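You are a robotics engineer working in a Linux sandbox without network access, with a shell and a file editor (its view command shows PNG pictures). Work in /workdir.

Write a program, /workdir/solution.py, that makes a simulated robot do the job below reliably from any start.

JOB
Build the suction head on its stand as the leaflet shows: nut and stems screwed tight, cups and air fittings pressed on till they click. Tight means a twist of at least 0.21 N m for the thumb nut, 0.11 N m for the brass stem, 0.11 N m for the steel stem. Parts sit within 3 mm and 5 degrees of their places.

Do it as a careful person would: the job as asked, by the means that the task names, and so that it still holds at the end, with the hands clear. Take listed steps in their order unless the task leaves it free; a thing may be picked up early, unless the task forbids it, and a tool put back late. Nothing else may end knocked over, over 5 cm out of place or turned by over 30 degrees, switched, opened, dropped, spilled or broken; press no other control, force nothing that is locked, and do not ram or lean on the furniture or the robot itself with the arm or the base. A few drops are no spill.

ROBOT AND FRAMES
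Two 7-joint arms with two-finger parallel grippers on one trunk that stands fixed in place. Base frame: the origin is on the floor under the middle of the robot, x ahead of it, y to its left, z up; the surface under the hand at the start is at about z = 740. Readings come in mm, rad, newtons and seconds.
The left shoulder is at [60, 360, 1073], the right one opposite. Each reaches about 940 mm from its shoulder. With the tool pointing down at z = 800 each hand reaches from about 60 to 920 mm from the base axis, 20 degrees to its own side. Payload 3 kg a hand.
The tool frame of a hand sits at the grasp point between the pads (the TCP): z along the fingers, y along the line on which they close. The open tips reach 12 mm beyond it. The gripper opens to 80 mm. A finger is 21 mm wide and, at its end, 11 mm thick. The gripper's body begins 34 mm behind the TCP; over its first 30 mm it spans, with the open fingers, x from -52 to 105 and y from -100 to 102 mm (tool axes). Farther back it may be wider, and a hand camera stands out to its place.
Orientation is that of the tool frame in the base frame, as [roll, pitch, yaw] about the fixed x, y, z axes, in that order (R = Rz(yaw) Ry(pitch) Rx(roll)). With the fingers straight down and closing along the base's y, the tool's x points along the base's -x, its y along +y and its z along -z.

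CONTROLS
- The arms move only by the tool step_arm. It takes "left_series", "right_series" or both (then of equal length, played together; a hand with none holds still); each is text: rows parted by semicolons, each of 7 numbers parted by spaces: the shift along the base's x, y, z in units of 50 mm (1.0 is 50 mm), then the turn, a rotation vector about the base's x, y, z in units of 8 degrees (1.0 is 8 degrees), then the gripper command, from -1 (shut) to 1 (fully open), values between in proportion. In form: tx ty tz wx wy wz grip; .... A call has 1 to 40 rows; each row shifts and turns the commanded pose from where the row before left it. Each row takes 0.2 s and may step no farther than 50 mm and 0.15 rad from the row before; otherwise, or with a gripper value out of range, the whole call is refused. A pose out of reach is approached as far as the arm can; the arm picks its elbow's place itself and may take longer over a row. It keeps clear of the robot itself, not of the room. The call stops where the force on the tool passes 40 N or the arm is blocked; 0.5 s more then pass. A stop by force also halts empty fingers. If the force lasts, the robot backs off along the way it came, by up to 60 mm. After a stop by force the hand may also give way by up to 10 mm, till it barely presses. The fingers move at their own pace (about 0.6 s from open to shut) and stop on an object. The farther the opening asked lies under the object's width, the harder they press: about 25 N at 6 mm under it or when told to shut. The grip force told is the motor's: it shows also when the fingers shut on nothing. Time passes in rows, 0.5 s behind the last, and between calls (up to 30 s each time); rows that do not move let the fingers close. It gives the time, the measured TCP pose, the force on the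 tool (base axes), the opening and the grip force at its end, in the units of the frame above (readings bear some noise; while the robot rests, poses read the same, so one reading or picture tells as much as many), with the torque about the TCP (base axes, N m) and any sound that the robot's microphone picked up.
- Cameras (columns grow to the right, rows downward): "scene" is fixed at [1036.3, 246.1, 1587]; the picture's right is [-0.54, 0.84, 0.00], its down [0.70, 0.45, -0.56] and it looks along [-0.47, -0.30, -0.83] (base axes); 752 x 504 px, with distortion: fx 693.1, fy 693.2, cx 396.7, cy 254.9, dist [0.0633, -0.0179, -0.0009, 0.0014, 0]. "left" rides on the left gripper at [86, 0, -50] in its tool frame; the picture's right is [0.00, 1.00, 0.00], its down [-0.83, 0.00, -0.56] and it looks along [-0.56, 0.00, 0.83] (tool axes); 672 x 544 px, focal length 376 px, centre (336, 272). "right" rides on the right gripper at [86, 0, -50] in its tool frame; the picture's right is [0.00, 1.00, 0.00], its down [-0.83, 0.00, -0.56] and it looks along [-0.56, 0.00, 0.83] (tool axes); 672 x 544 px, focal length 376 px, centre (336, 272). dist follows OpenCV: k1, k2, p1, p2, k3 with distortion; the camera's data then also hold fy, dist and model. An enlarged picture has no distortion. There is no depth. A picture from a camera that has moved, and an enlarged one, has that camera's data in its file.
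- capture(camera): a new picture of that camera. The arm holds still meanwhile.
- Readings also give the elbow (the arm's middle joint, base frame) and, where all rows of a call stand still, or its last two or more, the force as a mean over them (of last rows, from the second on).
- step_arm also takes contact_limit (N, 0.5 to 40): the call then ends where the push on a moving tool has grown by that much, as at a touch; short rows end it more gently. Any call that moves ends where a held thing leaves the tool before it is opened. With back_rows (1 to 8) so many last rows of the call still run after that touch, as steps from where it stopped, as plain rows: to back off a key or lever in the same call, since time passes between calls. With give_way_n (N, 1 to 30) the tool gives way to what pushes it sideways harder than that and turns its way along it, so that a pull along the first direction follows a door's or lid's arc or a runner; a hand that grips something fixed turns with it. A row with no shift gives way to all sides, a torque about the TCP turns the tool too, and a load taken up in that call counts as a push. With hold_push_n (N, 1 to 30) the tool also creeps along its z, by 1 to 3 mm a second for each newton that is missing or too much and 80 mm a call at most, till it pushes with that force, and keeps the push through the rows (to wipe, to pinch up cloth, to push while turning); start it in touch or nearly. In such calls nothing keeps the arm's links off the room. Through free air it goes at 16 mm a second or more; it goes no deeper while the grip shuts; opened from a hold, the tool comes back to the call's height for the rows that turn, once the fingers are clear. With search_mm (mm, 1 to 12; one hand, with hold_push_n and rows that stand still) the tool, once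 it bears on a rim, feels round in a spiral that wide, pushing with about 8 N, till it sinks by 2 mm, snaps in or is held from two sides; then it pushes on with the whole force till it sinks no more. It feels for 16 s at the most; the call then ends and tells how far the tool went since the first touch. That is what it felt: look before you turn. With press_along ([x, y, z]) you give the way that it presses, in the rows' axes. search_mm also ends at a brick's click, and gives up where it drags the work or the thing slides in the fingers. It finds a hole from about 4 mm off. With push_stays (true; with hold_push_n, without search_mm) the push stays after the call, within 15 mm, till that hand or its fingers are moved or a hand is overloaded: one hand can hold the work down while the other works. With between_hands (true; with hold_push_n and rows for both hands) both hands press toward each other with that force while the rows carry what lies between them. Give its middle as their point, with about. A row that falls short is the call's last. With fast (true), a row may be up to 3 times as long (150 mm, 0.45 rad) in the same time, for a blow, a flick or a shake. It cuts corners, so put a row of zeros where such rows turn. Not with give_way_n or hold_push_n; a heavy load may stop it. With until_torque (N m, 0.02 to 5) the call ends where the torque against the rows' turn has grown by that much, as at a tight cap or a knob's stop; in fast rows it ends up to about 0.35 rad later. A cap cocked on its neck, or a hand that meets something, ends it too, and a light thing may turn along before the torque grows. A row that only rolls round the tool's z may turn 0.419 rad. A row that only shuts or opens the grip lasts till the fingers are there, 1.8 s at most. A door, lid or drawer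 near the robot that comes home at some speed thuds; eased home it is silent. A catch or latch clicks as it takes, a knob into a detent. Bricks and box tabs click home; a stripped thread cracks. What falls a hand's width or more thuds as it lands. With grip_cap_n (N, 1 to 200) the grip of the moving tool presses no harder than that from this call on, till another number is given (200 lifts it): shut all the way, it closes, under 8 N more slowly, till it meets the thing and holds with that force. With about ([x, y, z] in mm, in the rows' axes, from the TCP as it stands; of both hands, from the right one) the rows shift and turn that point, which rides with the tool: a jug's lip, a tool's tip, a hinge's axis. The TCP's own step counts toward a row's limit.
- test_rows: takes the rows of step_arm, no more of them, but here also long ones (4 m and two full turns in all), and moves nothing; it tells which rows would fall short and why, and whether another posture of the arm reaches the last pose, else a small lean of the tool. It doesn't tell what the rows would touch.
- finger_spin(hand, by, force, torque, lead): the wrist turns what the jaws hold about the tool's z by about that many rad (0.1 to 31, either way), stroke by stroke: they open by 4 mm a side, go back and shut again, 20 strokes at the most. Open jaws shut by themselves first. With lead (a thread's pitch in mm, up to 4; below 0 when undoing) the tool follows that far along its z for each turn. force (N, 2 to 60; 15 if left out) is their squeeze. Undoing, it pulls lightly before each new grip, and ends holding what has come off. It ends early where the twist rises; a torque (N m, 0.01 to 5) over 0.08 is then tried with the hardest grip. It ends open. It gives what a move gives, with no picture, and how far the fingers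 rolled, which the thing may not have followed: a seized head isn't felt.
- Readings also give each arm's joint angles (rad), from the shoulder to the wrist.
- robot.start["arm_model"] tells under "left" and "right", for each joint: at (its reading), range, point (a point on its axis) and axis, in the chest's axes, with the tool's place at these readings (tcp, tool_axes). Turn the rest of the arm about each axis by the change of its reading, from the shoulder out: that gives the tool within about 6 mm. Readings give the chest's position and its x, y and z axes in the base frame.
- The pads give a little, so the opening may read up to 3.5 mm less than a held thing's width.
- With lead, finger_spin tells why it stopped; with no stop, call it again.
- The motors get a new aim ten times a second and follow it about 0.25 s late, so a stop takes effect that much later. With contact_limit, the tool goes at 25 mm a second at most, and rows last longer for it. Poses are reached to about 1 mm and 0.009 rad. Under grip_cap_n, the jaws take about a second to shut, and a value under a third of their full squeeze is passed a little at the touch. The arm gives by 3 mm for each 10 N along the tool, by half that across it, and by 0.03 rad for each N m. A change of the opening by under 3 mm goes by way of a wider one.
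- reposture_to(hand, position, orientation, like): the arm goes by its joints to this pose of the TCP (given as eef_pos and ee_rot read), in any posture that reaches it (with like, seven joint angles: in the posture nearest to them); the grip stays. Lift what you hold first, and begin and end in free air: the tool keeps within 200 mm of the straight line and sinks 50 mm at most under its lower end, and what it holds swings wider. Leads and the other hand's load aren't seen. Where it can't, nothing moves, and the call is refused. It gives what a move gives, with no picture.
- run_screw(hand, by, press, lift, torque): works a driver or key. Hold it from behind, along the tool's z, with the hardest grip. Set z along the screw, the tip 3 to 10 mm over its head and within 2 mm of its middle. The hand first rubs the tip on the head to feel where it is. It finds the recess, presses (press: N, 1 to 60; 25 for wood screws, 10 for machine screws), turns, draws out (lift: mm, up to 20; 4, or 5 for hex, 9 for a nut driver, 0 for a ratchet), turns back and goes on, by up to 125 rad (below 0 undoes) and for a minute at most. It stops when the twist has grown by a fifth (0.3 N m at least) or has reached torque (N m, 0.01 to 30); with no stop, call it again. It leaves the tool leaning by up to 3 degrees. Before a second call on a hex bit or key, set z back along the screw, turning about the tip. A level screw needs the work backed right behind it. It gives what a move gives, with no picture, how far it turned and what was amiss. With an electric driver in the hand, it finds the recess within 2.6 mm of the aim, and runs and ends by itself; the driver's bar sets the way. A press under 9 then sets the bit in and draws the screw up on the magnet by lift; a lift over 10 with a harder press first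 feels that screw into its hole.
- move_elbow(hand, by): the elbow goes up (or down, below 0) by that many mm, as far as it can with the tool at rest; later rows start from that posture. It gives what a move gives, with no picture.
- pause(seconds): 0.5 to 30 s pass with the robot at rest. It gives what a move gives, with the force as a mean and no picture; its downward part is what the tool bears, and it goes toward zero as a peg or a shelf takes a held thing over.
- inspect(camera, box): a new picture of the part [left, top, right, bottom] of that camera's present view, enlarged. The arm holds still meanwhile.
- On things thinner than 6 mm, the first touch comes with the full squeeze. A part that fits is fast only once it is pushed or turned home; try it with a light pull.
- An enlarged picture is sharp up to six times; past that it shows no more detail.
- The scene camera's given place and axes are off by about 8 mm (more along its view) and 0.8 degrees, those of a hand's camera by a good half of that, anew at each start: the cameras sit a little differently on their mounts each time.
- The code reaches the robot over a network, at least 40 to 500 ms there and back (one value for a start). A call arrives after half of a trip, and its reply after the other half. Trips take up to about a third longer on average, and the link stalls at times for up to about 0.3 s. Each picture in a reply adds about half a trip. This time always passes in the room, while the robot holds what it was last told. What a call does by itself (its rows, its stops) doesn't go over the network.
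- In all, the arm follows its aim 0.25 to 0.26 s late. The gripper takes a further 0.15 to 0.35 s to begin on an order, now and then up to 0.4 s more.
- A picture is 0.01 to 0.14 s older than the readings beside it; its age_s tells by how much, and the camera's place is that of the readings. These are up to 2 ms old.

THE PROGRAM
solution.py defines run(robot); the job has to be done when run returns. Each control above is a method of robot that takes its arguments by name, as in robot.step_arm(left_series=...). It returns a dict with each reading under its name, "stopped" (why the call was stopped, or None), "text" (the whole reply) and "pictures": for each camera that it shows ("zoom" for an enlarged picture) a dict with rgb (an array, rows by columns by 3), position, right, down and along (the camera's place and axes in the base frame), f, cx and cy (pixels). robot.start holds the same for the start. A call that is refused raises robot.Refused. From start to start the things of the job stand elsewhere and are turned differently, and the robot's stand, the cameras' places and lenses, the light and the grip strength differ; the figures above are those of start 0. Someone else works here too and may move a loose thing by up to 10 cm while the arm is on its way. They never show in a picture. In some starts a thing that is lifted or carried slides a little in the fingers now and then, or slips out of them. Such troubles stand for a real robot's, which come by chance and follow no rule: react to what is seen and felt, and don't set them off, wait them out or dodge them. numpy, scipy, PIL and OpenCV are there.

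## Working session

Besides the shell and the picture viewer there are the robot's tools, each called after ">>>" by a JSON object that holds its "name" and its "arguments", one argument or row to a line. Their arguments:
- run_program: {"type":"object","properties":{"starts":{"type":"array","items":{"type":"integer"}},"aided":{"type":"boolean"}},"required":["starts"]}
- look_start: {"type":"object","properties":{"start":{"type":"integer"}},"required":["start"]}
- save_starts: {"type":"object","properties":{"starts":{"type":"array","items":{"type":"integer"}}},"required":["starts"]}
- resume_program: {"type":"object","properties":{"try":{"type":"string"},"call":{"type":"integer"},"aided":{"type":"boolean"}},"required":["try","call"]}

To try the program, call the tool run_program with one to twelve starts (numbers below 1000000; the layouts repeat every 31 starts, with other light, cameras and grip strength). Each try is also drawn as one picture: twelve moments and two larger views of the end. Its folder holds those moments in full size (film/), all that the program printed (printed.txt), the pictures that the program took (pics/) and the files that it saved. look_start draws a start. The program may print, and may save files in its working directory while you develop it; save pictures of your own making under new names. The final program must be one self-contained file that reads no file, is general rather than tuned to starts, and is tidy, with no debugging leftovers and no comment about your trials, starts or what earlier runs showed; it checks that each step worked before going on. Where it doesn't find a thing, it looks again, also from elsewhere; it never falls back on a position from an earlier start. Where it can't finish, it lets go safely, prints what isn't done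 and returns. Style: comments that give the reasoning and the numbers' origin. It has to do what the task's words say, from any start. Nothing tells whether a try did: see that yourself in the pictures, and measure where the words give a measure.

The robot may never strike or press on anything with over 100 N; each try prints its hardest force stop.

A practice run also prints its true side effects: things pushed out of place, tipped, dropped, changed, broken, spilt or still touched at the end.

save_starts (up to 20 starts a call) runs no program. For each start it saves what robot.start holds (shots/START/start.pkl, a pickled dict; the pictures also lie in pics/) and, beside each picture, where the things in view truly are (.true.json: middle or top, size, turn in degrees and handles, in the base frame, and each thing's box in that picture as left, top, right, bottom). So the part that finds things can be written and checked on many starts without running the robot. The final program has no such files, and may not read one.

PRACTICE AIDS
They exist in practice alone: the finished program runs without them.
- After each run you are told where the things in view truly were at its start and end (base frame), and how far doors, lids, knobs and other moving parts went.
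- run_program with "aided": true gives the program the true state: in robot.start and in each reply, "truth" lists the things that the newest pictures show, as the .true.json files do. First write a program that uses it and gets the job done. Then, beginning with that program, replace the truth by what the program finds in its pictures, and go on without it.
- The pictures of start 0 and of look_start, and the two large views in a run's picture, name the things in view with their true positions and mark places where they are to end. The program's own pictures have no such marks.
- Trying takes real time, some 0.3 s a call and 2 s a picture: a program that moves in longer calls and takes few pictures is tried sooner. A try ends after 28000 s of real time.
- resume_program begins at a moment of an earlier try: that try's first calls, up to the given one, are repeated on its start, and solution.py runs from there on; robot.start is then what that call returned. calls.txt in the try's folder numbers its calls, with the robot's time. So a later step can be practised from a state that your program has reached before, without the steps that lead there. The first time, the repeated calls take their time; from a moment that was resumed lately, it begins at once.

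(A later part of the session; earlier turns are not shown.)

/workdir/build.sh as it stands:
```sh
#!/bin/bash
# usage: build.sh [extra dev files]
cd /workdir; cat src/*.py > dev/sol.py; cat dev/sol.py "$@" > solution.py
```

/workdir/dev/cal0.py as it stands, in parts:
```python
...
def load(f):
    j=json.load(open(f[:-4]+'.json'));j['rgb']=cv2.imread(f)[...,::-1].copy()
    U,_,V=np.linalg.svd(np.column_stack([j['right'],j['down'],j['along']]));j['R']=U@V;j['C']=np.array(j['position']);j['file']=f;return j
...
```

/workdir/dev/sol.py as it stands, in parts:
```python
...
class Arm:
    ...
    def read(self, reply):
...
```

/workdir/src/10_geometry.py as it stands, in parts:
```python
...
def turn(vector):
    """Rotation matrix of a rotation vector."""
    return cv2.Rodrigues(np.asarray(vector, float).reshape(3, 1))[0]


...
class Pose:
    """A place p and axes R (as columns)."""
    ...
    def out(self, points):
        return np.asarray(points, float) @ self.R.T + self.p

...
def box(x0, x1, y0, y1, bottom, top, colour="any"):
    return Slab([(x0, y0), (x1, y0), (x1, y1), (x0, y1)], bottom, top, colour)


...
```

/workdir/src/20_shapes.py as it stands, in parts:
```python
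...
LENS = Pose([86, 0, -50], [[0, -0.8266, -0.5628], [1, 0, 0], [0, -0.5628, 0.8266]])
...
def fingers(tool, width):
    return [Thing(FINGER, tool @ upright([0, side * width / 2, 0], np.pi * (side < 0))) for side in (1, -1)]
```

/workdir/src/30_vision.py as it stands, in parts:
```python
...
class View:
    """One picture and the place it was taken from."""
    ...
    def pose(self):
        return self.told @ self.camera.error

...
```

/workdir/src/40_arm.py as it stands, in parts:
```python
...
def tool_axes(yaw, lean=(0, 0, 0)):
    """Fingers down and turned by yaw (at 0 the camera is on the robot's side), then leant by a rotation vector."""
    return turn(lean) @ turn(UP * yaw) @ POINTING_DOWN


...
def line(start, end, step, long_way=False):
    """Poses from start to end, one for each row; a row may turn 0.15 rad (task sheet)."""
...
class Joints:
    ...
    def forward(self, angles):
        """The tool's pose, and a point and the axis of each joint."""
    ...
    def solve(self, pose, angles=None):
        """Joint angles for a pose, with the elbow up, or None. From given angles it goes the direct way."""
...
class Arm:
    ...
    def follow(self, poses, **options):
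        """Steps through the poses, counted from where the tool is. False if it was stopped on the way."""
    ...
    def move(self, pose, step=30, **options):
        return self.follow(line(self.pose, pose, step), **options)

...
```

```bash
cd /workdir && cat src/20_shapes.py src/30_vision.py
```

```text
# ---------------------------------------------------------------------------
# The things of the job, as measured on the things themselves. z = 0 is each one's foot.
# ---------------------------------------------------------------------------

def one_colour(colour, outline, **options):
    return Lathe([(r, h, colour) for r, h in outline], **options)


def both_faces(height, holes):
    return [(r, x, y, z) for r, x, y in holes for z in (0, height)]


def stem_shape(colour, thread, knurl, barb):
    """Thread, knurled body, spring, collar and the barb that takes a cup."""
    return Shape([Lathe([(0, 0, colour), (thread, 0, colour), (thread, 7.7, colour), (knurl, 7.7, colour),
                         (knurl, 30.2, colour), (5.0, 30.2, "any"), (5.0, 46.2, colour), (7.4, 46.2, colour),
                         (7.4, 52.7, colour), (barb, 52.7, colour), (barb, 58.0, colour),
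                         (barb - 1.3, 60.3, colour), (0, 60.3)], smooth=(5, 6, 10))], spacing=3)


def cup_shape(colour, neck, fold, waist, lip, floor):
    """Neck, one fold of bellows, and the lip with its hollow."""
    return Shape([one_colour(colour, [(0, 0), (neck, 0), (neck, 11.3), (fold, 15.3), (waist, 19.5), (lip, 24.7),
                                      (lip, 25.6), (lip - 1, 25.6), (floor, 20.2), (0, 20.2)], smooth=(5, 7, 8))],
                 [(2.0, 0, 0, 20.2), (neck - 4, 0, 0, 0)], spacing=3)


def arm_outline():
    """Round a hub of radius 27 and, 166 mm on, a tip of radius 14."""
    side = np.arccos((27 - 14) / 166)
    return ([(level(a) * 14)[:2] + (166, 0) for a in np.linspace(-side, side, 11)]
            + [(level(a) * 27)[:2] for a in np.linspace(side, 2 * np.pi - side, 19)])


PIN_RADIUS = 18.0  # the stand's pins, the flange's dowels and their holes all lie on this circle
SEAT_TOP = 30.0
STAND = Shape([
    box(-46.2, 199, -44.6, 44.6, 0, 9.6, "slate"),
    one_colour("orange", [(0, 9.6), (31.85, 9.6), (31.85, SEAT_TOP - 1.2), (30.4, SEAT_TOP), (0, SEAT_TOP)]),
    peg(2.95, SEAT_TOP, 38, (PIN_RADIUS, 0)), peg(2.95, SEAT_TOP, 38, (-PIN_RADIUS, 0)),
    box(134.8, 158.4, -11.9, 11.9, 9.6, 61.8, "pale")],
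    [(1.95, x, y, 14.3) for x in (-35.8, 187.6) for y in (-33, 33)], spacing=7)
TRAY_TOP = 16.0
TRAY = Shape([box(-85, 85, -55, 55, 0, TRAY_TOP, "grey"),
              peg(1.8, TRAY_TOP, 24, (-60, -30), 1), peg(1.8, TRAY_TOP, 24, (0, -30), 1),
              peg(4.3, TRAY_TOP, 20, (-30, 0), 0.8), peg(4.3, TRAY_TOP, 20, (30, 0), 0.8)],
             [(7, -60, 30, TRAY_TOP), (5.2, 0, 30, TRAY_TOP), (5.2, 60, 30, TRAY_TOP), (5.2, 60, -30, TRAY_TOP)],
             spacing=7)
FLANGE = Shape([one_colour("blue", [(0, 0), (27.9, 0), (27.9, 17.8), (0, 17.8)]), peg(3.9, 17.8, 64, (0, 0)),
                peg(2.5, 17.8, 42, (0, PIN_RADIUS), 2), peg(2.5, 17.8, 42, (0, -PIN_RADIUS), 2)],
               [(3.3, x, 0, 0) for x in (-PIN_RADIUS, PIN_RADIUS)])
SPACER = Shape([one_colour("black", [(0, 0), (25.9, 0), (25.9, 13.8), (0, 13.8)])],
               both_faces(13.8, [(4.5, 0, 0), (3.0, 0, PIN_RADIUS), (3.0, 0, -PIN_RADIUS)]))
ARM = Shape([Slab(arm_outline(), 0, 10, "pale")],
            both_faces(10, [(4.5, 0, 0), (3.0, 0, PIN_RADIUS), (3.0, 0, -PIN_RADIUS),
                            (4.5, 52, 0), (6.3, 90, 0), (4.5, 128, 0), (4.5, 166, 0)]), spacing=5)
WASHER = Shape([one_colour("steel", [(0, 0), (15.9, 0), (15.9, 7.7), (0, 7.7)])],
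               both_faces(7.7, [(4.6, 0, 0)]), spacing=3)
NUT = Shape([one_colour("red", [(0, 0), (10, 0), (10, 7), (14.6, 7), (14.6, 19), (0, 19)])],
            both_faces(19, [(4.2, 0, 0)]), spacing=3)
BRASS_STEM = stem_shape("brass", 5.8, 10.8, 3.9)
STEEL_STEM = stem_shape("steel", 3.8, 8.8, 2.9)
BLACK_CUP = cup_shape("black", 8.0, 14.3, 9.3, 16.9, 4.0)
ORANGE_CUP = cup_shape("orange", 7.0, 10.0, 6.5, 11.9, 5.5)
FITTING = Shape([Lathe([(0, 0, "brass"), (3.9, 0, "brass"), (3.9, 8, "black"), (6.8, 8, "black"),
                        (6.8, 25, "black"), (4.4, 25, "any"), (4.4, 27.1, "sky"), (6.9, 27.1, "sky"),
                        (6.9, 29.1, "sky"), (0, 29.1)], smooth=(5, 6))], [(3.0, 0, 0, 29.1)], spacing=2.5)
# The leaflet's board leans back from its lower edge (the x axis) over a foot that lies on the mat.
LEAFLET = Shape([Moved(box(-210, 210, 0, 297, -3, 0, "pale"), Pose(R=turn([np.radians(63), 0, 0]))),
                 box(-210, 210, 6, 193, 0, 1, "any")], spacing=12)

# The hand in the tool frame. A finger is drawn with its pad's face at y = 0.
FINGER = Shape([box(-10.5, 10.5, 0, 14, -5.5, 12), box(-10.5, 10.5, 5, 20, -13, -5.5),
                box(-10.5, 10.5, 12, 27, -34, -13)], spacing=8)
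LENS = Pose([86, 0, -50], [[0, -0.8266, -0.5628], [1, 0, 0], [0, -0.5628, 0.8266]])
PALM = Shape([box(-20, 20, -103, 103, -60, -34), box(-28, 28, -105, 105, -134, -60),
              box(-52, -20, -16, 16, -80, -41), box(28, 80, -6, 6, -96, -68),
              Moved(box(-14, 14, -14, 14, -27, 0), LENS),
              one_colour("any", [(0, -215), (46, -215), (46, -107), (0, -107)])], spacing=18)


def fingers(tool, width):
    return [Thing(FINGER, tool @ upright([0, side * width / 2, 0], np.pi * (side < 0))) for side in (1, -1)]


# ---------------------------------------------------------------------------
# Vision: models are laid over the pictures and moved till their edges meet those seen.
# ---------------------------------------------------------------------------

class Camera:
    """What is learnt about one camera: how it really sits on its mount, and its colour cast."""

    def __init__(self):
        self.error = Pose()
        self.cast = None


class View:
    """One picture and the place it was taken from."""

    def __init__(self, picture, camera, screens=()):
        u, _, v = np.linalg.svd(np.column_stack([picture[key] for key in ("right", "down", "along")]))
        self.told = Pose(picture["position"], u @ v)
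        self.camera, self.screens = camera, list(screens)
        self.f = float(picture["f"])
        self.centre = np.array([picture["cx"], picture["cy"]], float) - 0.5
        self.rgb = cv2.GaussianBlur(picture["rgb"].astype(np.float32), (0, 0), 0.8)
        self.size = np.array(self.rgb.shape[1::-1])
        self.sketches = {}

    @property
    def pose(self):
        return self.told @ self.camera.error

    def pixels(self, points):
        local = self.pose.into(points)
        return local[..., :2] / np.maximum(local[..., 2:], 1e-3) * self.f + self.centre

    def holds(self, pixels, margin=2):
        return ((pixels >= margin) & (pixels <= self.size - 1 - margin)).all(-1)

    def scale(self, point):
        """Pixels to the mm at a point."""
        return self.f / max(self.pose.into(point)[2], 1.0)

    def outline(self, thing, others=(), screened=True):
        """The thing's edge points that this view should show, their pixels, and the edges' normals there."""
        eye = self.pose.p
        points, tangents = thing.shape.edges(thing.pose.into(eye))
        points, tangents = thing.pose.out(points), tangents @ thing.pose.R.T
        pixels = self.pixels(points)
        keep = self.holds(pixels)
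        keep[keep] = in_sight(points[keep], eye, [thing, *others, *self.screens * screened])
        along = unit(self.pixels(points[keep] + 0.2 * tangents[keep]) - pixels[keep])
        return points[keep], pixels[keep], along[:, ::-1] * [1, -1]


def sample(image, pixels):
    """An image's values at a 2-d array of pixel positions."""
    return cv2.remap(image, pixels.astype(np.float32), None, cv2.INTER_LINEAR, borderMode=cv2.BORDER_REPLICATE)


def edge_offsets(view, pixels, normals, reach):
    """How far along each normal (pixels) the nearest clear edge lies, and how clear it is (0 to 1)."""
    steps = np.arange(-np.ceil(reach) - 2, np.ceil(reach) + 2.1)
    lines = pixels[:, None] + normals[:, None] * steps[:, None]
    along = (normals[:, ::-1] * [1, -1])[:, None]
    profile = sum(sample(view.rgb, lines + along * side) for side in (-2, -1, 0, 1, 2)) / 5
    slope = np.linalg.norm(profile[:, 2:] - profile[:, :-2], axis=2)
    # Contrast counts against the brightness round it, so that black on dark grey is an edge too.
    contrast = slope / (profile[:, 1:-1].mean(2) + 30)
    clear = contrast / (contrast + 0.1)
    peaks = (slope[:, 1:-1] >= slope[:, :-2]) & (slope[:, 1:-1] >= slope[:, 2:])
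    best = (peaks * clear[:, 1:-1] * np.exp(-0.7 * (steps[2:-2] / reach) ** 2)).argmax(1) + 1
    rows = np.arange(len(best))
    a, b, c = slope[rows, best - 1], slope[rows, best], slope[rows, best + 1]
    fraction = np.clip(0.5 * (a - c) / np.minimum(a - 2 * b + c, -1e-6), -0.5, 0.5)
    return steps[1:-1][best] + fraction, np.where(peaks[rows, best - 1] & (b > 3), clear[rows, best], 0)


def fit(thing, views, freedom, reaches=(2.0, 1.2, 0.8, 0.5, 0.4), others=(), cameras=()):
    """Moves a thing (and corrects the cameras named) till its edges lie on the pictures' edges.

    freedom: how far the thing may plausibly be off, as mm along and rad about the base axes.
    reaches: how far (mm) an edge is looked for, round by round.
    Returns the share of its edges that were found in the pictures."""
    first, count, share = thing.pose, 6 + 6 * len(cameras), 0.0
    pivot = thing.shape.middle
    # A hand camera's mount is off by about 5 mm and 0.5 degrees (task sheet).
    stiffness = 1 / np.maximum(np.r_[freedom, ([6.0] * 3 + [0.012] * 3) * len(cameras)], 1e-5) ** 2
    for reach in reaches:
        rows, gaps, weights, widths, total = [], [], [], [], 0
        for view in views:
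            points, pixels, normals = view.outline(thing, others)
            if len(points) < 6:
                continue
            scale, pose = view.scale(thing.middle), view.pose
            width = max(reach * scale, 2.0)
            offsets, clear = edge_offsets(view, pixels, normals, width)
            local = pose.into(points)
            slope = np.c_[normals, -(normals * local[:, :2]).sum(1) / local[:, 2]] * (view.f / local[:, 2:])
            outer = slope @ pose.R.T
            row = np.zeros((len(points), count))
            row[:, :6] = np.c_[outer, np.cross(points - thing.middle, outer)]
            if view.camera in cameras:
                k = 6 + 6 * cameras.index(view.camera)
                row[:, k:k + 6] = np.c_[-slope, np.cross(slope, local)]
            # Neighbouring edge points err together, so each counts as good to 0.4 mm plus a pixel only.
            rows.append(row)
            gaps.append(offsets)
            weights.append(clear / (0.4 * scale + 1) ** 2)
            widths.append(np.full(len(points), width))
            total += len(points)
        if not rows:
            return 0.0
        rows, gaps, weights, widths = map(np.concatenate, (rows, gaps, weights, widths))
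        drift = np.concatenate([thing.middle - first.out(pivot), turn_of(thing.pose.R @ first.R.T)]
                               + [np.r_[camera.error.p, turn_of(camera.error.R)] for camera in cameras])
        step = np.zeros(count)
        for tightness in (1.0, 1.5, 2.0, 2.5):
            trust = weights / (1 + (tightness * (gaps - rows @ step) / widths) ** 2) ** 2
            step = np.linalg.solve((rows.T * trust) @ rows + np.diag(stiffness),
                                   (rows.T * trust) @ gaps - stiffness * drift)
        thing.pose = thing.pose.turned(step[3:6], thing.middle).shifted(step[:3])
        for k, camera in enumerate(cameras, 1):
            camera.error = camera.error @ Pose(step[6 * k:6 * k + 3], turn(step[6 * k + 3:6 * k + 6]))
        share = float(((weights > 0) & (np.abs(gaps - rows @ step) < 0.75 * widths)).sum() / total)
    return share
```

```bash
cd /workdir && cat src/35_search.py src/40_arm.py; cat dev/util.py dev/base.py mont.py
```

```text
def ramp(value, zero, one):
    return np.clip((value - zero) / (one - zero), 0, 1)


def mat_colour(rgb):
    """The mat's colour in a picture, or None if little of it shows. It is the one large green area."""
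    a, b = np.log((rgb[..., 0] + 4) / (rgb[..., 1] + 4)), np.log((rgb[..., 2] + 4) / (rgb[..., 1] + 4))
    green = (a + b < -0.27) & (a < -0.05) & (b < 0.08) & (a > -0.55) & (rgb[..., 1] > 40)
    return np.median(rgb[green], axis=0) if green.mean() > 0.05 else None


class Sketch:
    """A picture made smaller and turned into evidence, from 0 to 1, for edges and for colours."""

    WAYS = 8

    def __init__(self, view, shrink):
        self.shrink = shrink
        rgb = cv2.resize(view.rgb, None, fx=1 / shrink, fy=1 / shrink, interpolation=cv2.INTER_AREA)
        self.size = np.array(rgb.shape[1::-1])
        light = cv2.blur(rgb.mean(2), (3, 3))[..., None] + 30
        dx, dy = (cv2.Sobel(rgb, cv2.CV_32F, *order) / (4 * light) for order in ((1, 0), (0, 1)))
        slopes = np.array([np.linalg.norm(dx * np.cos(a) + dy * np.sin(a), axis=2)
                           for a in np.arange(self.WAYS) * np.pi / self.WAYS], np.float32)
        slopes /= slopes + 0.12
        # An edge that crosses the model's edge speaks against it.
        self.edges = slopes - 0.6 * np.roll(slopes, self.WAYS // 2, 0)
        self.busy = slopes.max(0)
        # Beside white, the mat has 0.78 of the red and 0.915 of the blue: that undoes the colour cast.
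        plain = (rgb / view.camera.cast * [0.78, 1, 0.915] + 0.05).astype(np.float32)
        a, b = np.log(plain[..., 0] / plain[..., 1]), np.log(plain[..., 2] / plain[..., 1])
        light, yellowness = plain.mean(2), -b / np.maximum(a, 0.05)
        neutral = ramp(a, -0.19, -0.1) * ramp(a, 0.3, 0.18) * ramp(np.abs(b), 0.35, 0.22)
        self.colours = {
            "mat": ramp(a, -0.1, -0.17) * ramp(b, 0.1, 0.02) * ramp(b, -0.35, -0.25),
            "blue": ramp(b - a, 0.4, 0.65) * ramp(b, 0.05, 0.2),
            "red": ramp(a, 0.2, 0.45) * ramp(yellowness, 0.4, 0.2),
            "orange": ramp(a, 0.15, 0.3) * ramp(yellowness, 0.12, 0.3) * ramp(yellowness, 2.2, 1.5),
            "brass": ramp(b, -0.25, -0.45) * ramp(yellowness, 1.4, 2.2),
            "black": np.maximum(neutral * ramp(light, 0.85, 0.5), ramp(light, 0.36, 0.24) * ramp(a, 0.4, 0.2)),
            "slate": neutral * ramp(light, 1.3, 1.0) * ramp(light, 0.25, 0.4),
            "steel": neutral * ramp(light, 0.3, 0.5),
            "grey": neutral * ramp(light, 0.65, 0.9),
            "pale": neutral * ramp(light, 0.8, 1.1)}
        self.colours["sky"] = self.colours["blue"]
        self.open = np.ones(rgb.shape[:2], np.uint8)
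        for screen in view.screens:
            hull = cv2.convexHull((view.pixels(screen.cloud) / shrink).astype(np.int32))
            cv2.fillConvexPoly(self.open, hull, 0)

    def cells(self, pixels):
        """Row and column of full-size pixels."""
        cells = ((pixels + 0.5) / self.shrink).astype(np.int32)
        return np.clip(cells[..., 1], 0, self.size[1] - 1), np.clip(cells[..., 0], 0, self.size[0] - 1)


def sketch(view, point, step):
    """The view's sketch in which a pixel is about two thirds of a search step (mm) at the point."""
    grade = max(0, round(2 * np.log2(view.scale(point) * step / 1.5)))
    if grade not in view.sketches:
        view.sketches[grade] = Sketch(view, 2 ** (grade / 2))
    return view.sketches[grade]


def likeness(thing, shifts, views, step, others=(), past_fingers=False):
    """How much the views look like the thing, shifted by each of the shifts: 0 to about 0.8.
    Views in which a finger covers the place are left out, unless it is looked for between the fingers."""
    total, count = np.zeros(len(shifts)), np.zeros(len(shifts))
    for view in views:
        spots = view.pixels(thing.middle + shifts)
        seen = view.holds(spots, min(12, thing.shape.radius) * view.scale(thing.middle))
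        drawn = sketch(view, thing.middle, step)
        if not past_fingers:
            seen &= drawn.open[drawn.cells(spots)] > 0
        if not seen.any():
            continue
        moves = (spots[seen] - view.pixels(thing.middle))[:, None]
        _, pixels, normals = view.outline(thing, others, past_fingers)
        if len(pixels) < 10:
            continue
        thin = slice(None, None, 1 + len(pixels) // 160)
        pixels, normals = pixels[thin], normals[thin]
        ways = np.round(np.arctan2(normals[:, 1], normals[:, 0]) * Sketch.WAYS / np.pi).astype(int) % Sketch.WAYS
        edges = drawn.edges[(ways, *drawn.cells(pixels + moves))].mean(1)
        thin = slice(None, None, 1 + len(thing.shape.points) // 200)
        points, colours = thing.pose.out(thing.shape.points[thin]), thing.shape.colours[thin]
        keep = (colours != "any") & view.holds(view.pixels(points))
        keep[keep] = in_sight(points[keep], view.pose.p, [thing, *others, *view.screens * past_fingers])
        paint = sum(drawn.colours[colour][drawn.cells(view.pixels(points[keep & (colours == colour)]) + moves)].sum(1)
                    for colour in set(colours[keep])) / max(keep.sum(), 1)
        # Edges alone are everywhere, so they count in full only where the colour is right too.
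        total[seen] += np.maximum(edges, 0) * (0.3 + 0.7 * paint) + 0.2 * paint
        count[seen] += 1
    return total / (count + 0.2)


def square(reach, step):
    """Level shifts on a grid."""
    line = np.arange(-round(reach / step), round(reach / step) + 1) * step
    return np.array([(x, y, 0.0) for x in line for y in line])


def best_match(shape, poses, shifts, views, step, others=(), past_fingers=False):
    """The best of all poses with all shifts, as (likeness, pose)."""
    best = (-1.0, None)
    for pose in poses:
        scores = likeness(Thing(shape, pose), shifts, views, step, others, past_fingers)
        if scores.max() > best[0]:
            best = (float(scores.max()), pose.shifted(shifts[scores.argmax()]))
    return best


class Chart:
    """The bench from above, on a grid that covers all that the hands can reach."""

    CELL = 2.0
    X, Y = np.arange(200, 1060, CELL), np.arange(-620, 620, CELL)
    GRID = np.stack(np.meshgrid(X, Y, [0.0], indexing="ij"), -1)[:, :, 0]

    @classmethod
    def of(cls, views, evidence, height):
        """For each view, the evidence at that height; NaN where the view doesn't show the place."""
        layers = []
        for view in views:
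            drawn = sketch(view, view.pose.out([0, 0, view.pose.p[2] - np.mean(height)]), 1.5)
            pixels = view.pixels(cls.GRID + UP * np.asarray(height)[..., None])
            cells = drawn.cells(pixels)
            layers.append(np.where(view.holds(pixels) & (drawn.open[cells] > 0), evidence(drawn)[cells], np.nan))
        return np.ma.masked_invalid(layers)

    @classmethod
    def colour(cls, views, colour, height):
        return cls.of(views, lambda drawn: drawn.colours[colour], height).mean(0).filled(0)

    @classmethod
    def peaks(cls, chart, size, least, most):
        """Where the chart, smoothed over a thing's size, peaks: best first."""
        smooth = ndimage.uniform_filter(chart, max(1, round(size / cls.CELL)))
        smooth = ndimage.gaussian_filter(smooth, 0.15 * size / cls.CELL)
        tops = np.argwhere((smooth >= ndimage.maximum_filter(smooth, max(3, round(size / cls.CELL)))) & (smooth > least))
        tops = tops[np.argsort(-smooth[tuple(tops.T)])]
        spots = []
        for top in tops:
            if len(spots) < most and all(length(cls.GRID[tuple(top)] - spot) > size / 2 for spot in spots):
                spots.append(cls.GRID[tuple(top)])
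        return spots

    @classmethod
    def cells(cls, points):
        cells = np.round((points[..., :2] - [cls.X[0], cls.Y[0]]) / cls.CELL).astype(int)
        return np.clip(cells[..., 0], 0, len(cls.X) - 1), np.clip(cells[..., 1], 0, len(cls.Y) - 1)


# ---------------------------------------------------------------------------
# An arm: what it can reach, and its controls in terms of poses.
# ---------------------------------------------------------------------------

POINTING_DOWN = np.diag([-1.0, 1.0, -1.0])


def tool_axes(yaw, lean=(0, 0, 0)):
    """Fingers down and turned by yaw (at 0 the camera is on the robot's side), then leant by a rotation vector."""
    return turn(lean) @ turn(UP * yaw) @ POINTING_DOWN


def yaw_and_lean(axes):
    lean = swing(-UP, axes[:, 2])
    return bearing((lean.T @ axes @ POINTING_DOWN)[:, 0]), turn_of(lean)


def line(start, end, step, long_way=False):
    """Poses from start to end, one for each row; a row may turn 0.15 rad (task sheet)."""
    (yaw, lean), (end_yaw, end_lean) = yaw_and_lean(start.R), yaw_and_lean(end.R)
    spin = wrap(end_yaw - yaw)
    spin -= 2 * np.pi * np.sign(spin) * long_way
    count = max(1, int(np.ceil(max(length(end.p - start.p) / step, np.hypot(spin, length(end_lean - lean)) / 0.135))))
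    return [Pose(start.p + (end.p - start.p) * share, tool_axes(yaw + spin * share, lean + (end_lean - lean) * share))
            for share in np.arange(1, count + 1) / count]


class Joints:
    """The arm's model from robot.start, to tell beforehand whether and how it reaches a pose."""

    # Straighter than this the elbow gains next to no reach, and the arm falls short.
    LEAST_BEND = 0.72

    def __init__(self, start, name):
        model = start["arm_model"][name]
        chest = Pose(start["chest position"], np.transpose(start["chest axes"]))
        self.at = np.array(model["at"])
        self.points, self.axes = chest.out(model["point"]), unit(np.array(model["axis"]) @ chest.R.T)
        self.tool = chest @ Pose(model["tcp"], Rotation.from_matrix(np.transpose(model["tool_axes"])).as_matrix())
        self.low, self.high = np.array(model["range"]).T + [[0.08], [-0.08]]
        self.low[3] = self.LEAST_BEND
        self.shoulder = self.points[0]

    def forward(self, angles):
        """The tool's pose, and a point and the axis of each joint."""
        R, p, points, axes = np.eye(3), np.zeros(3), [], []
        for point, axis, angle in zip(self.points, self.axes, angles - self.at):
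            points.append(R @ point + p)
            axes.append(R @ axis)
            R = R @ turn(axis * angle)
            p = points[-1] - R @ point
        return Pose(p, R) @ self.tool, np.array(points), np.array(axes)

    def solve(self, pose, angles=None):
        """Joint angles for a pose, with the elbow up, or None. From given angles it goes the direct way."""
        if angles is None:
            angles = self.at.copy()
            swivel = bearing(pose.p - self.shoulder) - bearing(self.tool.p - self.shoulder)
            angles[0] += swivel * self.axes[0, 2]
            middle = (self.low[6] + self.high[6]) / 2
            spin = yaw_and_lean(pose.R)[0] - yaw_and_lean(self.tool.R)[0] - swivel
            angles[6] = middle + wrap(angles[6] + spin * self.axes[6, 2] - middle)
        for _ in range(25):
            tool, points, axes = self.forward(angles)
            error = np.r_[pose.p - tool.p, 300 * cv2.Rodrigues(pose.R @ tool.R.T)[0].ravel()]
            if length(error) < 1.0:
                return angles
            slopes = np.r_[np.cross(axes, tool.p - points).T, 300 * axes.T]
            inverse = slopes.T @ np.linalg.inv(slopes @ slopes.T + 100 * np.eye(6))
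            lift = -0.1 * angles[2] * np.eye(7)[2]
            step = inverse @ (error - slopes @ lift) + lift
            angles = np.clip(angles + step * min(1, 0.5 / np.abs(step).max()), self.low, self.high)
        return None

    def may_reach(self, pose):
        """A quick first test: the wrist's distance from the shoulder (719 mm with the arm straight)."""
        flange = pose.out([0, 0, -207]) - self.shoulder
        along = flange @ pose.axis
        return np.hypot(along, length(flange - along * pose.axis) - 88) < 715


class Arm:
    def __init__(self, robot, name):
        self.robot, self.name = robot, name
        self.joints, self.camera = Joints(robot.start, name), Camera()
        self.side = np.sign(self.joints.shoulder[1])
        self.order = 80.0  # the opening asked for
        self.load = None  # the part in the hand ...
        self.hold = None  # ... and its pose in the tool frame
        self.read(robot.start)

    def read(self, reply):
        self.pose = Pose(reply[self.name + "_eef_pos"],
                         Rotation.from_euler("xyz", reply[self.name + "_ee_rot"]).as_matrix())
        self.width = reply[self.name + "_gripper_width"]
        self.angles = np.array(reply[self.name + "_joint angles"])
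        self.force = np.array(reply.get(self.name + "_mean force", reply[self.name + "_contact_force"]))
        self.moment = np.array(reply[self.name + "_moment"])
        self.stopped, self.text = reply["stopped"], reply["text"]
        if self.load:
            self.load.pose = self.pose @ self.hold

    def call(self, control, **arguments):
        self.read(getattr(self.robot, control)(**arguments))
        return not self.stopped

    def follow(self, poses, **options):
        """Steps through the poses, counted from where the tool is. False if it was stopped on the way."""
        rows = [[*((b.p - a.p) / 50), *(np.degrees(turn_of(b.R @ a.R.T)) / 8), self.order / 40 - 1]
                for a, b in zip([self.pose] + poses, poses)]
        for first in range(0, len(rows), 40):
            series = "; ".join(" ".join(f"{value:.5f}" for value in row) for row in rows[first:first + 40])
            if not self.call("step_arm", **{self.name + "_series": series}, **options):
                return False
        return True

    def move(self, pose, step=30, **options):
        return self.follow(line(self.pose, pose, step), **options)

    def rest(self, rows=2, **options):
        return self.follow([self.pose] * rows, **options)

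    def settle(self, pose, within=0.5, tries=4):
        """The joints stick by up to a millimetre, so the last bit goes by the readings."""
        for _ in range(tries):
            if length(pose.p - self.pose.p) < within and length(turn_of(pose.R @ self.pose.R.T)) < within / 60:
                break
            self.follow(line(self.pose, pose, 10) + [pose])

    def grip(self, width):
        self.order = float(np.clip(width, 0, 80))
        self.rest(1)

    def view(self, point=None, size=None):
        """A picture: all of it, or enlarged to so many mm round a point."""
        screens = fingers(self.pose, self.width)
        if point is None:
            return View(self.robot.capture(camera=self.name)["pictures"][self.name], self.camera, screens)
        whole = self.robot.start["pictures"][self.name]
        frame = np.array(whole["rgb"].shape[1::-1])
        local = (self.pose @ LENS @ self.camera.error).into(point)
        # Past six times an enlarged picture shows no more (task sheet).
        half = frame / 2 * np.clip(size * whole["f"] / local[2] / frame[1], 1 / 6, 0.98)
        centre = np.clip(local[:2] / local[2] * whole["f"] + [whole["cx"], whole["cy"]], half, frame - half)
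        reply = self.robot.inspect(camera=self.name, box=[int(v) for v in np.r_[centre - half, centre + half]])
        return View(reply["pictures"]["zoom"], self.camera, screens)


import json,glob,pickle,sys,time
from sol import *
from mont import mont
np.set_printoptions(precision=3,suppress=True,linewidth=200)
def pic(f):
    j=json.load(open(f[:-4]+'.json'));j['rgb']=cv2.imread(f)[...,::-1].copy();return j
def draw(view,things,others=(),crop=None,gamma=.7,size=None):
    im=(255*(np.clip(view.rgb,0,255)/255)**gamma).astype('u1')[...,::-1].copy()
    k=1;o=np.zeros(2)
    if crop is not None:
        c=view.pixels(crop[0]);h=crop[1]*view.scale(crop[0])/2;k=(size or 400)/(2*h);o=c-h
        im=cv2.warpAffine(im,np.array([[k,0,-o[0]*k],[0,k,-o[1]*k]]),(size or 400,)*2,flags=cv2.INTER_CUBIC)
    for t in things:
        _,px,n=view.outline(t,[x for x in list(things)+list(others) if x is not t])
        for u in (px-o)*k: cv2.circle(im,tuple((u*8).astype(int)),8,(0,255,0),-1,cv2.LINE_AA,3)
    return im
def dims(make,x0,views,pose,freedom,cameras=(),rounds=4,reach=(1.,.6,.4,.4),sig=1.):
    """fit shape parameters"""
    x=np.array(x0,float);t=Thing(make(x),pose)
    for it in range(rounds):
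        t.shape=make(x);fit(t,views,freedom,(reach[it],)*2,cameras=cameras)
        S=[make(x+np.eye(len(x))[i]*.01) for i in range(len(x))]
        J=[];G=[];W=[]
        for v in views:
            eye=t.pose.into(v.pose.p);P,T=t.shape.edges(eye);Q,px,n=v.outline(t)
            if len(Q)<6: continue
            idx=np.linalg.norm(t.pose.out(P)[None]-Q[:,None],axis=2).argmin(1)
            sc=v.scale(t.middle);off,cl=edge_offsets(v,px,n,max(2,reach[it]*sc))
            cols=[]
            for s in S:
                P2=s.edges(eye)[0]
                cols.append(((v.pixels(t.pose.out(P2[idx]))-px)*n).sum(1)/.01/sc if len(P2)==len(P) else np.zeros(len(px)))
            for i in range(3):
                cols.append(((v.pixels(Q+np.eye(3)[i]*.01)-px)*n).sum(1)/.01/sc*(freedom[i]>.01))
            J.append(np.array(cols).T);G.append(off/sc);W.append(cl)
        J,G,W=map(np.concatenate,(J,G,W));d=np.zeros(J.shape[1])
        for k in range(6):
            w=W/(1+((G-J@d)/(reach[it]/2))**2)**2
            d=np.linalg.solve((J.T*w)@J+np.eye(len(d))*.1/sig**2,(J.T*w)@G)
        x+=d[:len(x)];t.pose=t.pose.shifted(d[len(x):])
    t.shape=make(x);print('share',fit(t,views,freedom,(.4,),cameras=cameras));return x,t
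import numpy as np, cv2, json, pickle
from scipy.spatial.transform import Rotation as Rot
np.set_printoptions(precision=2,suppress=True,linewidth=200)
def down(yaw=0.,tilt=0.):
    return (Rot.from_euler('z',yaw)*Rot.from_euler('y',-tilt)).as_matrix()@np.diag([-1.,1,-1])
class H:
    def __init__(s,robot,side):
        s.r=robot;s.side=side;s.upd(robot.start);s.g=1.
    def upd(s,r):
        s.last=r
        if s.side+'_eef_pos' in r:
            s.p=np.array(r[s.side+'_eef_pos'],float);s.R=Rot.from_euler('xyz',r[s.side+'_ee_rot']).as_matrix()
            s.f=np.array(r[s.side+'_contact_force']);s.w=r[s.side+'_gripper_width']
    def rows(s,dp,dw,g,step=40,ang=.14,tail=0):
        n=max(1,int(np.ceil(max(np.linalg.norm(dp)/step,np.linalg.norm(dw)/ang))))
        row=list(np.array(dp)/n/50)+list(np.degrees(dw)/n/8)+[g]
        return [row]*n+[[0]*6+[g]]*tail
    def send(s,rows,**k):
        for i in range(0,len(rows),40):
            r=s.r.step_arm(**{s.side+'_series':';'.join(' '.join('%.5f'%v for v in q) for q in rows[i:i+40])},**k);s.upd(r)
            if r['stopped']: print('STOP',r['stopped']);break
        return r
    def go(s,p=None,R=None,g=None,step=40,tail=1,**k):
        p=s.p if p is None else np.array(p,float);R=s.R if R is None else R
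        if g is not None:s.g=g
        r=s.send(s.rows(p-s.p,Rot.from_matrix(R@s.R.T).as_rotvec(),s.g,step,tail=tail),**k)
        s.err=(s.p-p,Rot.from_matrix(s.R@R.T).as_rotvec())
        return r
    def zoom(s,P,size):
        c=s.p+s.R@[86,0,-50];d=s.R.T@(np.array(P)-c)
        z=d@[-.5628,0,.8266];u=336+376*d[1]/z;v=272+376*(d@[-.8266,0,-.5628])/z;h=376*size/z/2
        if not(10<u<662 and 10<v<534 and z>0): return None
        return s.r.inspect(camera=s.side,box=[int(max(0,u-h*1.235)),int(max(0,v-h)),int(min(672,u+h*1.235)),int(min(544,v+h))])
def truth(r,name):
    return [t for t in (r['truth']['things'] if isinstance(r['truth'],dict) else r['truth']) if t['name']==name]
import sys,cv2,numpy as np
def mont(files,out,cols=2,scale=1.0,labels=None):
    ims=[]
    for i,f in enumerate(files):
        im=cv2.imread(f) if isinstance(f,str) else f.copy()
        if scale!=1: im=cv2.resize(im,None,fx=scale,fy=scale,interpolation=cv2.INTER_AREA if scale<1 else cv2.INTER_CUBIC)
        lab=labels[i] if labels else (f[-34:] if isinstance(f,str) else str(i))
        cv2.putText(im,str(lab),(4,14),0,0.45,(0,255,255),1)
        ims.append(im)
    h=max(i.shape[0] for i in ims);w=max(i.shape[1] for i in ims)
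    rows=(len(ims)+cols-1)//cols
    M=np.zeros((rows*h,cols*w,3),np.uint8)
    for k,i in enumerate(ims): M[k//cols*h:k//cols*h+i.shape[0],k%cols*w:k%cols*w+i.shape[1]]=i
    cv2.imwrite(out,M)
if __name__=='__main__':
    mont(sys.argv[4:],sys.argv[1],int(sys.argv[2]),float(sys.argv[3]))
```

```bash
cd /workdir && cat dev/e1.py dev/t1.py dev/c1.py; python3 -c "
import pickle,json
s=pickle.load(open('shots/3/start.pkl','rb'))
print(s.keys()); print(s['arm_model']['left'])
import glob
for f in glob.glob('shots/3/pics/*'): print(f)
print(open(glob.glob('shots/3/pics/*scene.true.json')[0]).read())
"; cat runs/008_start3/calls.txt | head -20; tail -30 runs/008_start3/printed.txt
```

```text
def look(h,P,d,size,yaw=0,tilt=0,off=(0,0)):
    R=down(yaw,tilt);P=np.array(P,float)
    p=P-R@(np.array([-.5628,0,.8266])*d+[86,0,-50]+off[0]*np.array([0,1,0])+off[1]*np.array([-.8266,0,-.5628]))
    h.go(p,R)
    return h.zoom(P,size)
def run(robot):
    L=H(robot,'left');Rr=H(robot,'right')
    Rr.go([330,-380,1200],down(0))
    D=np.array([684,50,770])
    look(L,D,180,90,0,-.3)
    log=[];rng=np.random.default_rng(0);cmd=np.zeros(3)
    for i in range(20):
        d=[np.zeros(3),np.array([.3,0,0]),np.array([0,.3,0]),rng.normal(0,1,3),rng.normal(0,3,3)][i//4]
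        if i%4==3 and i>8: d=-cmd
        cmd=cmd+d
        L.send([list(d/50)+[0,0,0,1]]+[[0]*6+[1]]*2)
        r=L.zoom(D,90);p=r['pictures']['zoom']
        log.append((cmd,L.p,L.R,p,L.last['left_joint angles']))
    pickle.dump(log,open('log.pkl','wb'))
    # hand from the sides
    L.go([520,150,1050],down(0))
    Rr.go([400,-200,1200],down(0))
    c=L.p+[0,0,70]
    look(Rr,c,380,380,1.2,0.973)
    L.go(R=down(-.37),g=-.5);Rr.zoom(c,380);print('hand',L.p,L.w);Rr.zoom(L.p,110)
    L.go(R=down(1.2));Rr.zoom(c,380);Rr.zoom(L.p,110);print('hand',L.p,L.w)
    L.go(R=down(-1.94));Rr.zoom(c,380);Rr.zoom(L.p,110);print('hand',L.p,L.w)
    L.go(R=down(0))
    for P,z,w,yaw in (([445,110],768,18,0),([345,-106],768,22,-1.2),([464,-172],764,34,-1.3),([615,-138],764,24,-1.2),([617,-26],763,14,0)):
        Rr.go([330,-380,1200],down(0),step=45)
        g=min(1,(w+16)/40-1)
        L.go(P+[900],down(yaw),g);L.go(P+[z+45]);L.go(P+[z],step=10);
        r=L.send([[0]*6+[-1]]);L.g=-1
        print(P,L.p,L.w,r['left_finger_force'])
        p0=L.p.copy();R0=L.R.copy()
        L.go(L.p+[0,0,120],step=25)
        L.go([520,150,1100],down(1.2))
        L.zoom(L.p,80)
        c=L.p+[0,0,0]
        look(Rr,c,250,90,1.2,0.973)
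        Rr.go([330,-380,1200],down(0),step=45)
        L.go(p0+[0,0,120],R0);L.go(p0+[0,0,10]);L.go(p0,step=5,contact_limit=3)
        L.send([[0]*6+[g]]);L.g=g;L.go(L.p+[0,0,120],step=20)
from g4 import *
class Rb: start=pickle.load(open('shots/3/start.pkl','rb'))
a=Arm(Rb,'left');t=time.time()
print(a.joints.solve(Pose([560.8,101.1,961],tool_axes(0))),time.time()-t)
for y in(-4,-3,-1,1.4,2):print(a.joints.solve(Pose([560.8,101.1,961],tool_axes(y))))
for x in(780,800,810,820):print(a.joints.solve(Pose([x,100,810],tool_axes(0))),a.joints.may_reach(Pose([x,100,810],tool_axes(0))))
print(len(STAND.cloud),len(LEAFLET.cloud),len(FLANGE.cloud),len(PALM.cloud),len(FITTING.cloud))
ims=[]
for s in(5,19,23):
    st=pickle.load(open(f'shots/{s}/start.pkl','rb'));L=[x for x in json.load(open(f'shots/{s}/pics/000_scene.true.json'))['things'] if x['name']=='leaflet'][0]
    p=upright(L['centre'][:2]+[740],np.radians(L['yaw']))@Pose([0,-96.5,0])
    ims.append(draw(View(st['pictures']['scene'],Camera()),[Thing(LEAFLET,p)])[:400,:500])
mont(ims,'v/a.png',3)
from util import *
for s in range(31):
    st=pickle.load(open(f'shots/{s}/start.pkl','rb'));out=''
    for c in('left','right'):
        im=cv2.GaussianBlur(st['pictures'][c]['rgb'].astype('f4'),(0,0),1)+4
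        a=np.log(im[...,0]/im[...,1]);b=np.log(im[...,2]/im[...,1])
        m=(a+b<-.27)&(b<.1)&(a<0)&(im[...,1]>50)
        w=(im.mean(2)>150)&(abs(a)<.3)&(abs(b)<.3)
        out+=f' | {c} mat {m.mean():.2f} a {np.median(a[m]):.2f} b {np.median(b[m]):.2f} G {np.median(im[...,1][m]):.0f}'+(f' white {np.median(a[w]):.2f} {np.median(b[w]):.2f}' if w.sum()>500 else '')
    if s%2==0:print(s,out)
dict_keys(['stopped', 'text', 'time_s', 'left_eef_pos', 'left_ee_rot', 'left_contact_force', 'left_moment', 'left_gripper_width', 'left_finger_force', 'left_joint angles', 'left_elbow', 'right_eef_pos', 'right_ee_rot', 'right_contact_force', 'right_moment', 'right_gripper_width', 'right_finger_force', 'right_joint angles', 'right_elbow', 'chest position', 'chest axes', 'pictures', 'arm_model'])
{'at': [0.30299, -0.1323, 0.08988, 2.32251, 0.01466, 0.95103, 0.3831], 'range': [[-2.86234, 2.86234], [-1.72788, 1.72788], [-2.86234, 2.86234], [0.10472, 3.03687], [-2.86234, 2.86234], [-0.57596, 3.12414], [-3.64774, 2.07694]], 'point': [[60.0, 360.0, 0.0], [60.0, 360.0, 0.0], [20.2, 372.4, 313.2], [95.8, 341.1, 324.1], [429.6, 205.0, 168.1], [429.6, 205.0, 168.1], [511.1, 172.0, 61.1]], 'axis': [[0.0, 0.0, -1.0], [0.2984, 0.9544, 0.0], [0.1258, -0.0393, -0.9913], [0.3822, 0.924, 0.0118], [-0.7547, 0.3047, 0.581], [0.3744, 0.9273, -0.0001], [0.0002, 0.0, 1.0]], 'slides': [False, False, False, False, False, False, False], 'tcp': [511.1, 172.0, -38.9], 'tool_axes': [[-1.0, 0.0005, 0.0002], [0.0005, 1.0, 0.0], [-0.0002, 0.0, -1.0]]}
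shots/3/pics/000_scene.png
shots/3/pics/000_left.json
shots/3/pics/000_left.png
shots/3/pics/000_scene.json
shots/3/pics/000_scene.true.json
shots/3/pics/000_right.true.json
shots/3/pics/000_right.png
shots/3/pics/000_left.true.json
shots/3/pics/000_right.json
{"time_s": 0.0, "things": [{"name": "tool flange", "centre": [708.0, -50.0, 772.0], "size": [56.0, 56.0, 64.0], "yaw": 19.0, "tilt": 0, "foot_top_z": [740.0, 804.0], "box": [252, 328, 296, 372]}, {"name": "spacer", "centre": [722.0, 125.0, 747.0], "size": [52.0, 52.0, 14.0], "yaw": 153.0, "tilt": 0, "foot_top_z": [740.0, 754.0], "box": [375, 382, 416, 425]}, {"name": "tool arm", "centre": [766.0, -134.0, 745.0], "size": [207.0, 54.0, 10.0], "yaw": 179.0, "tilt": 0, "foot_top_z": [740.0, 750.0], "box": [142, 302, 242, 445]}, {"name": "thick washer", "centre": [779.0, 41.0, 744.0], "size": [32.0, 32.0, 8.0], "yaw": 3.0, "tilt": 0, "foot_top_z": [740.0, 748.0], "box": [304, 410, 330, 437]}, {"name": "brass stem", "centre": [345.0, -106.0, 770.0], "size": [22.0, 22.0, 60.0], "yaw": -17.0, "tilt": 0, "foot_top_z": [740.0, 800.0], "box": [333, 122, 348, 152]}, {"name": "suction cup", "centre": [464.0, -172.0, 753.0], "size": [34.0, 34.0, 26.0], "yaw": 169.0, "tilt": 0, "foot_top_z": [740.0, 765.0], "box": [259, 173, 281, 197]}, {"name": "steel stem", "centre": [445.0, 110.0, 770.0], "size": [18.0, 18.0, 60.0], "yaw": 107.0, "tilt": 0, "foot_top_z": [740.0, 800.0], "box": [443, 210, 457, 237]}, {"name": "suction cup", "centre": [615.0, -138.0, 753.0], "size": [24.0, 24.0, 26.0], "yaw": -72.0, "tilt": 0, "foot_top_z": [740.0, 765.0], "box": [236, 261, 254, 282]}, {"name": "air fitting", "centre": [617.0, -26.0, 754.0], "size": [14.0, 14.0, 29.0], "yaw": 94.0, "tilt": 0, "foot_top_z": [740.0, 769.0], "box": [313, 287, 324,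 305]}, {"name": "air fitting", "centre": [379.0, -191.0, 754.0], "size": [14.0, 14.0, 29.0], "yaw": -18.0, "tilt": 0, "foot_top_z": [740.0, 769.0], "box": [278, 135, 288, 152]}, {"name": "thumb nut", "centre": [854.0, -40.0, 749.0], "size": [30.0, 30.0, 19.0], "yaw": -154.0, "tilt": 0, "foot_top_z": [740.0, 759.0], "box": [215, 441, 243, 469]}, {"name": "leaflet", "centre": [566.0, -320.0, 873.0], "size": [420.0, 193.0, 265.0], "yaw": 178.0, "tilt": 0, "foot_top_z": [740.0, 1005.0], "box": [-4, -14, 274, 357]}]}
1 2.6 s step_arm
2 4.8 s step_arm
3 4.9 s inspect
4 6.1 s step_arm
5 6.2 s inspect
6 7.4 s step_arm
7 7.5 s inspect
8 8.8 s step_arm
9 8.8 s inspect
10 10.1 s step_arm
11 10.2 s inspect
12 11.4 s step_arm
13 11.5 s inspect
14 12.7 s step_arm
15 12.8 s inspect
16 14.0 s step_arm
17 14.1 s inspect
18 15.3 s step_arm
19 15.4 s inspect
20 16.6 s step_arm
STOP stopped in row 9 (right hand): the arm was blocked (forearm on something outside); the commanded pose is now the measured one
hand [ 518.2  150.6 1051.8] 19.6
hand [ 518.7  151.5 1051.5] 19.6
hand [ 517.7  153.2 1051.6] 19.6
[445, 110] [445.5 110.1 768. ] 16.8 34.1
STOP stopped in row 4 (left hand): the force on the tool changed by as much as was asked; the commanded pose now lies on the row's line, as far along as the tool got
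[345, -106] [ 346.5 -106.6  768.3] 20.7 33.8
[464, -172] [ 466.1 -172.2  765.5] 31.7 34.0
[615, -138] [ 614.4 -137.2  762.6] 22.2 34.4
[617, -26] [617.  -26.3 761.7] 13.0 33.9
STOP stopped in row 3 (left hand): the force on the tool changed by as much as was asked; the commanded pose now lies on the row's line, as far along as the tool got
```

View /workdir/start0/pics/000_scene.png

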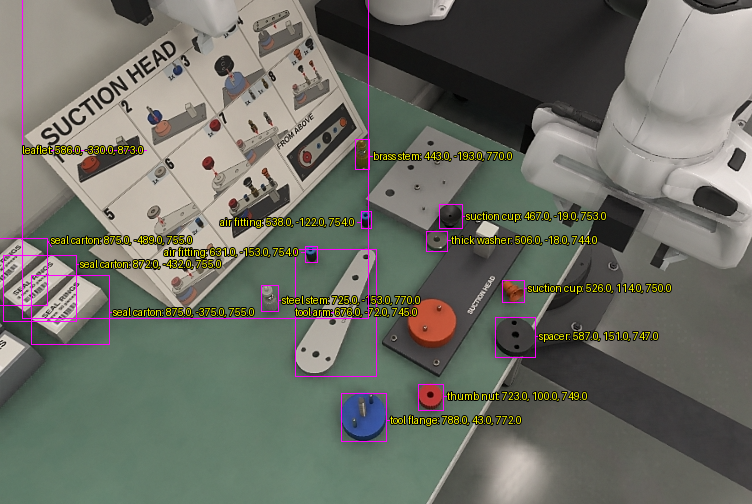

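```bash
cd /workdir && python3 - <<'E'
import json,glob,collections
d=collections.defaultdict(list)
for s in range(31):
    seen={}
    for f in glob.glob(f'shots/{s}/pics/*.true.json'):
        for t in json.load(open(f))['things']: seen[(t['name'],tuple(t['centre']))]=t
    for t in seen.values(): d[t['name']].append((s,t))
for n,v in d.items():
    print(n,len(v),v[0][1]['size'])
    if n in('leaflet',): print([(s,t['centre'][:2],t['yaw']) for s,t in v])
    elif len(v)<28 or 'carton' in n or 'box' in n: print('   ',[(s,[int(c) for c in t['centre']]) for s,t in v][:14])
E
cat runs/008_start3/pics/003_zoom.json
```

```text
tool flange 31 [56.0, 56.0, 64.0]
spacer 31 [52.0, 52.0, 14.0]
tool arm 31 [207.0, 54.0, 10.0]
thick washer 31 [32.0, 32.0, 8.0]
brass stem 31 [22.0, 22.0, 60.0]
suction cup 62 [34.0, 34.0, 26.0]
steel stem 31 [18.0, 18.0, 60.0]
air fitting 61 [14.0, 14.0, 29.0]
thumb nut 31 [30.0, 30.0, 19.0]
leaflet 31 [420.0, 193.0, 265.0]
[(0, [586.0, -330.0], 177.0), (1, [603.0, -352.0], -169.0), (2, [590.0, -356.0], -176.0), (3, [566.0, -320.0], 178.0), (4, [535.0, -353.0], 178.0), (5, [788.0, -182.0], -132.0), (6, [511.0, -327.0], -179.0), (7, [550.0, -368.0], -168.0), (8, [848.0, -172.0], -139.0), (9, [577.0, -412.0], 166.0), (10, [542.0, -389.0], 170.0), (11, [538.0, -389.0], 176.0), (12, [884.0, -276.0], -130.0), (13, [802.0, -171.0], -138.0), (14, [662.0, -457.0], -179.0), (15, [833.0, -176.0], -127.0), (16, [824.0, -137.0], -141.0), (17, [529.0, -415.0], -172.0), (18, [537.0, -363.0], 174.0), (19, [899.0, -259.0], -135.0), (20, [566.0, -399.0], -172.0), (21, [888.0, -248.0], -135.0), (22, [590.0, -410.0], -176.0), (23, [816.0, -169.0], -128.0), (24, [523.0, -358.0], -178.0), (25, [842.0, -169.0], -142.0), (26, [577.0, -356.0], -171.0), (27, [562.0, -376.0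], 179.0), (28, [591.0, -340.0], 176.0), (29, [565.0, -340.0], -170.0), (30, [613.0, -351.0], 171.0)]
seal carton 14 [80.0, 45.0, 30.0]
    [(0, [875, -375, 755]), (0, [872, -432, 755]), (0, [875, -489, 755]), (2, [925, -375, 755]), (6, [875, -375, 755]), (6, [872, -432, 755]), (7, [875, -375, 755]), (18, [875, -375, 755]), (18, [872, -432, 755]), (22, [875, -425, 755]), (22, [872, -482, 755]), (26, [875, -375, 755]), (28, [875, -375, 755]), (28, [872, -432, 755])]
{"position": [629.4, 49.1, 942.1], "right": [0.0033, 1.0, 0.0002], "down": [0.9564, -0.0032, 0.2922], "along": [0.2922, -0.0008, -0.9564], "f": 1083.2, "cx": 334.6, "cy": 263.3, "age_s": 0.121}
```

```bash
cd /workdir && python3 - <<'E'
import re
s=open('src/40_arm.py').read()
s=s.replace('''def yaw_and_lean(axes):''','''def pitched(yaw, pitch=0.0):
    """Fingers down, turned by yaw and tipped about the closing line; above 0 the camera's side rises."""
    return tool_axes(yaw) @ turn([0, pitch, 0])


def staring(point, distance, axes):
    """The tool's pose at which its camera has a point in the middle of the picture, so far away."""
    return Pose(point - axes @ LENS.out([0, 0, distance]), axes)


def yaw_and_lean(axes):''')
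s=s.replace('''    def may_reach(self, pose):''','''    def body(self, angles):
        """Balls (centres and radii) that cover the forearm and the wrist, and then the hand."""
        tool, points, axes = self.forward(angles)
        wrist, back, across = points[4], axes[4], axes[5]
        arm = [(wrist + back * along, 66) for along in (0, 80, 160, 240, 320, 384)]
        arm += [(wrist + back * along + across * side, 58) for along in (0, 80) for side in (-65, 65)]
        arm += [(tool.out([0, 0, z]), 52) for z in (-200, -250)]
        hand = [(tool.out(centre), 60) for centre in ([0, -65, -85], [0, 65, -85], [0, 0, -20], [65, 0, -75], [0, 0, -140])]
        return np.array([ball[0] for ball in arm + hand]), np.array([ball[1] for ball in arm + hand]), len(arm)

    def may_reach(self, pose):''')
s=s.replace('''        reply = self.robot.inspect(camera=self.name, box=[int(v) for v in np.r_[centre - half, centre + half]])
        return View(reply["pictures"]["zoom"], self.camera, screens)
''','''        return View(self.enlarged(np.r_[centre - half, centre + half]), self.camera, screens)

    def enlarged(self, corners):
        return self.robot.inspect(camera=self.name, box=[int(v) for v in corners])["pictures"]["zoom"]

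    def panorama(self):
        """The whole view with twice the detail, put together from its four quarters."""
        height, width = np.array(self.robot.start["pictures"][self.name]["rgb"].shape[:2]) // 2
        tiles = [[self.enlarged([x, y, x + width, y + height]) for x in (0, width)] for y in (0, height)]
        picture = dict(tiles[0][0], rgb=np.vstack([np.hstack([tile["rgb"] for tile in row]) for row in tiles]))
        return View(picture, self.camera, fingers(self.pose, self.width))
''')
open('src/40_arm.py','w').write(s)
s=open('src/20_shapes.py').read()
s=s.replace("box(-85, 85, -55, 55","box(-87.2, 87.2, -55, 55")
open('src/20_shapes.py','w').write(s)
E
cat > dev/e2.py <<'E'

def run(robot):
    L,R=Arm(robot,'left'),Arm(robot,'right')
    for a in (R,L):
        a.move(Pose([*a.pose.p[:2],1130],a.pose.R),40)
    R.move(Pose([300,-380,1250],tool_axes(0)),45)
    for C,yaw in (([400,-60,1200],0),([600,230,1190],-np.pi/2),([800,-20,1190],-np.pi+.01)):
        P=staring(np.array(C,float),0,pitched(yaw,.25))
        print(L.joints.solve(P))
        L.follow(line(L.pose,P,45)+[P]*2)
        print(L.pose.p-P.p,L.angles,L.stopped)
        v=L.panorama()
E
./build.sh dev/e2.py
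```

```text
(no output)
```

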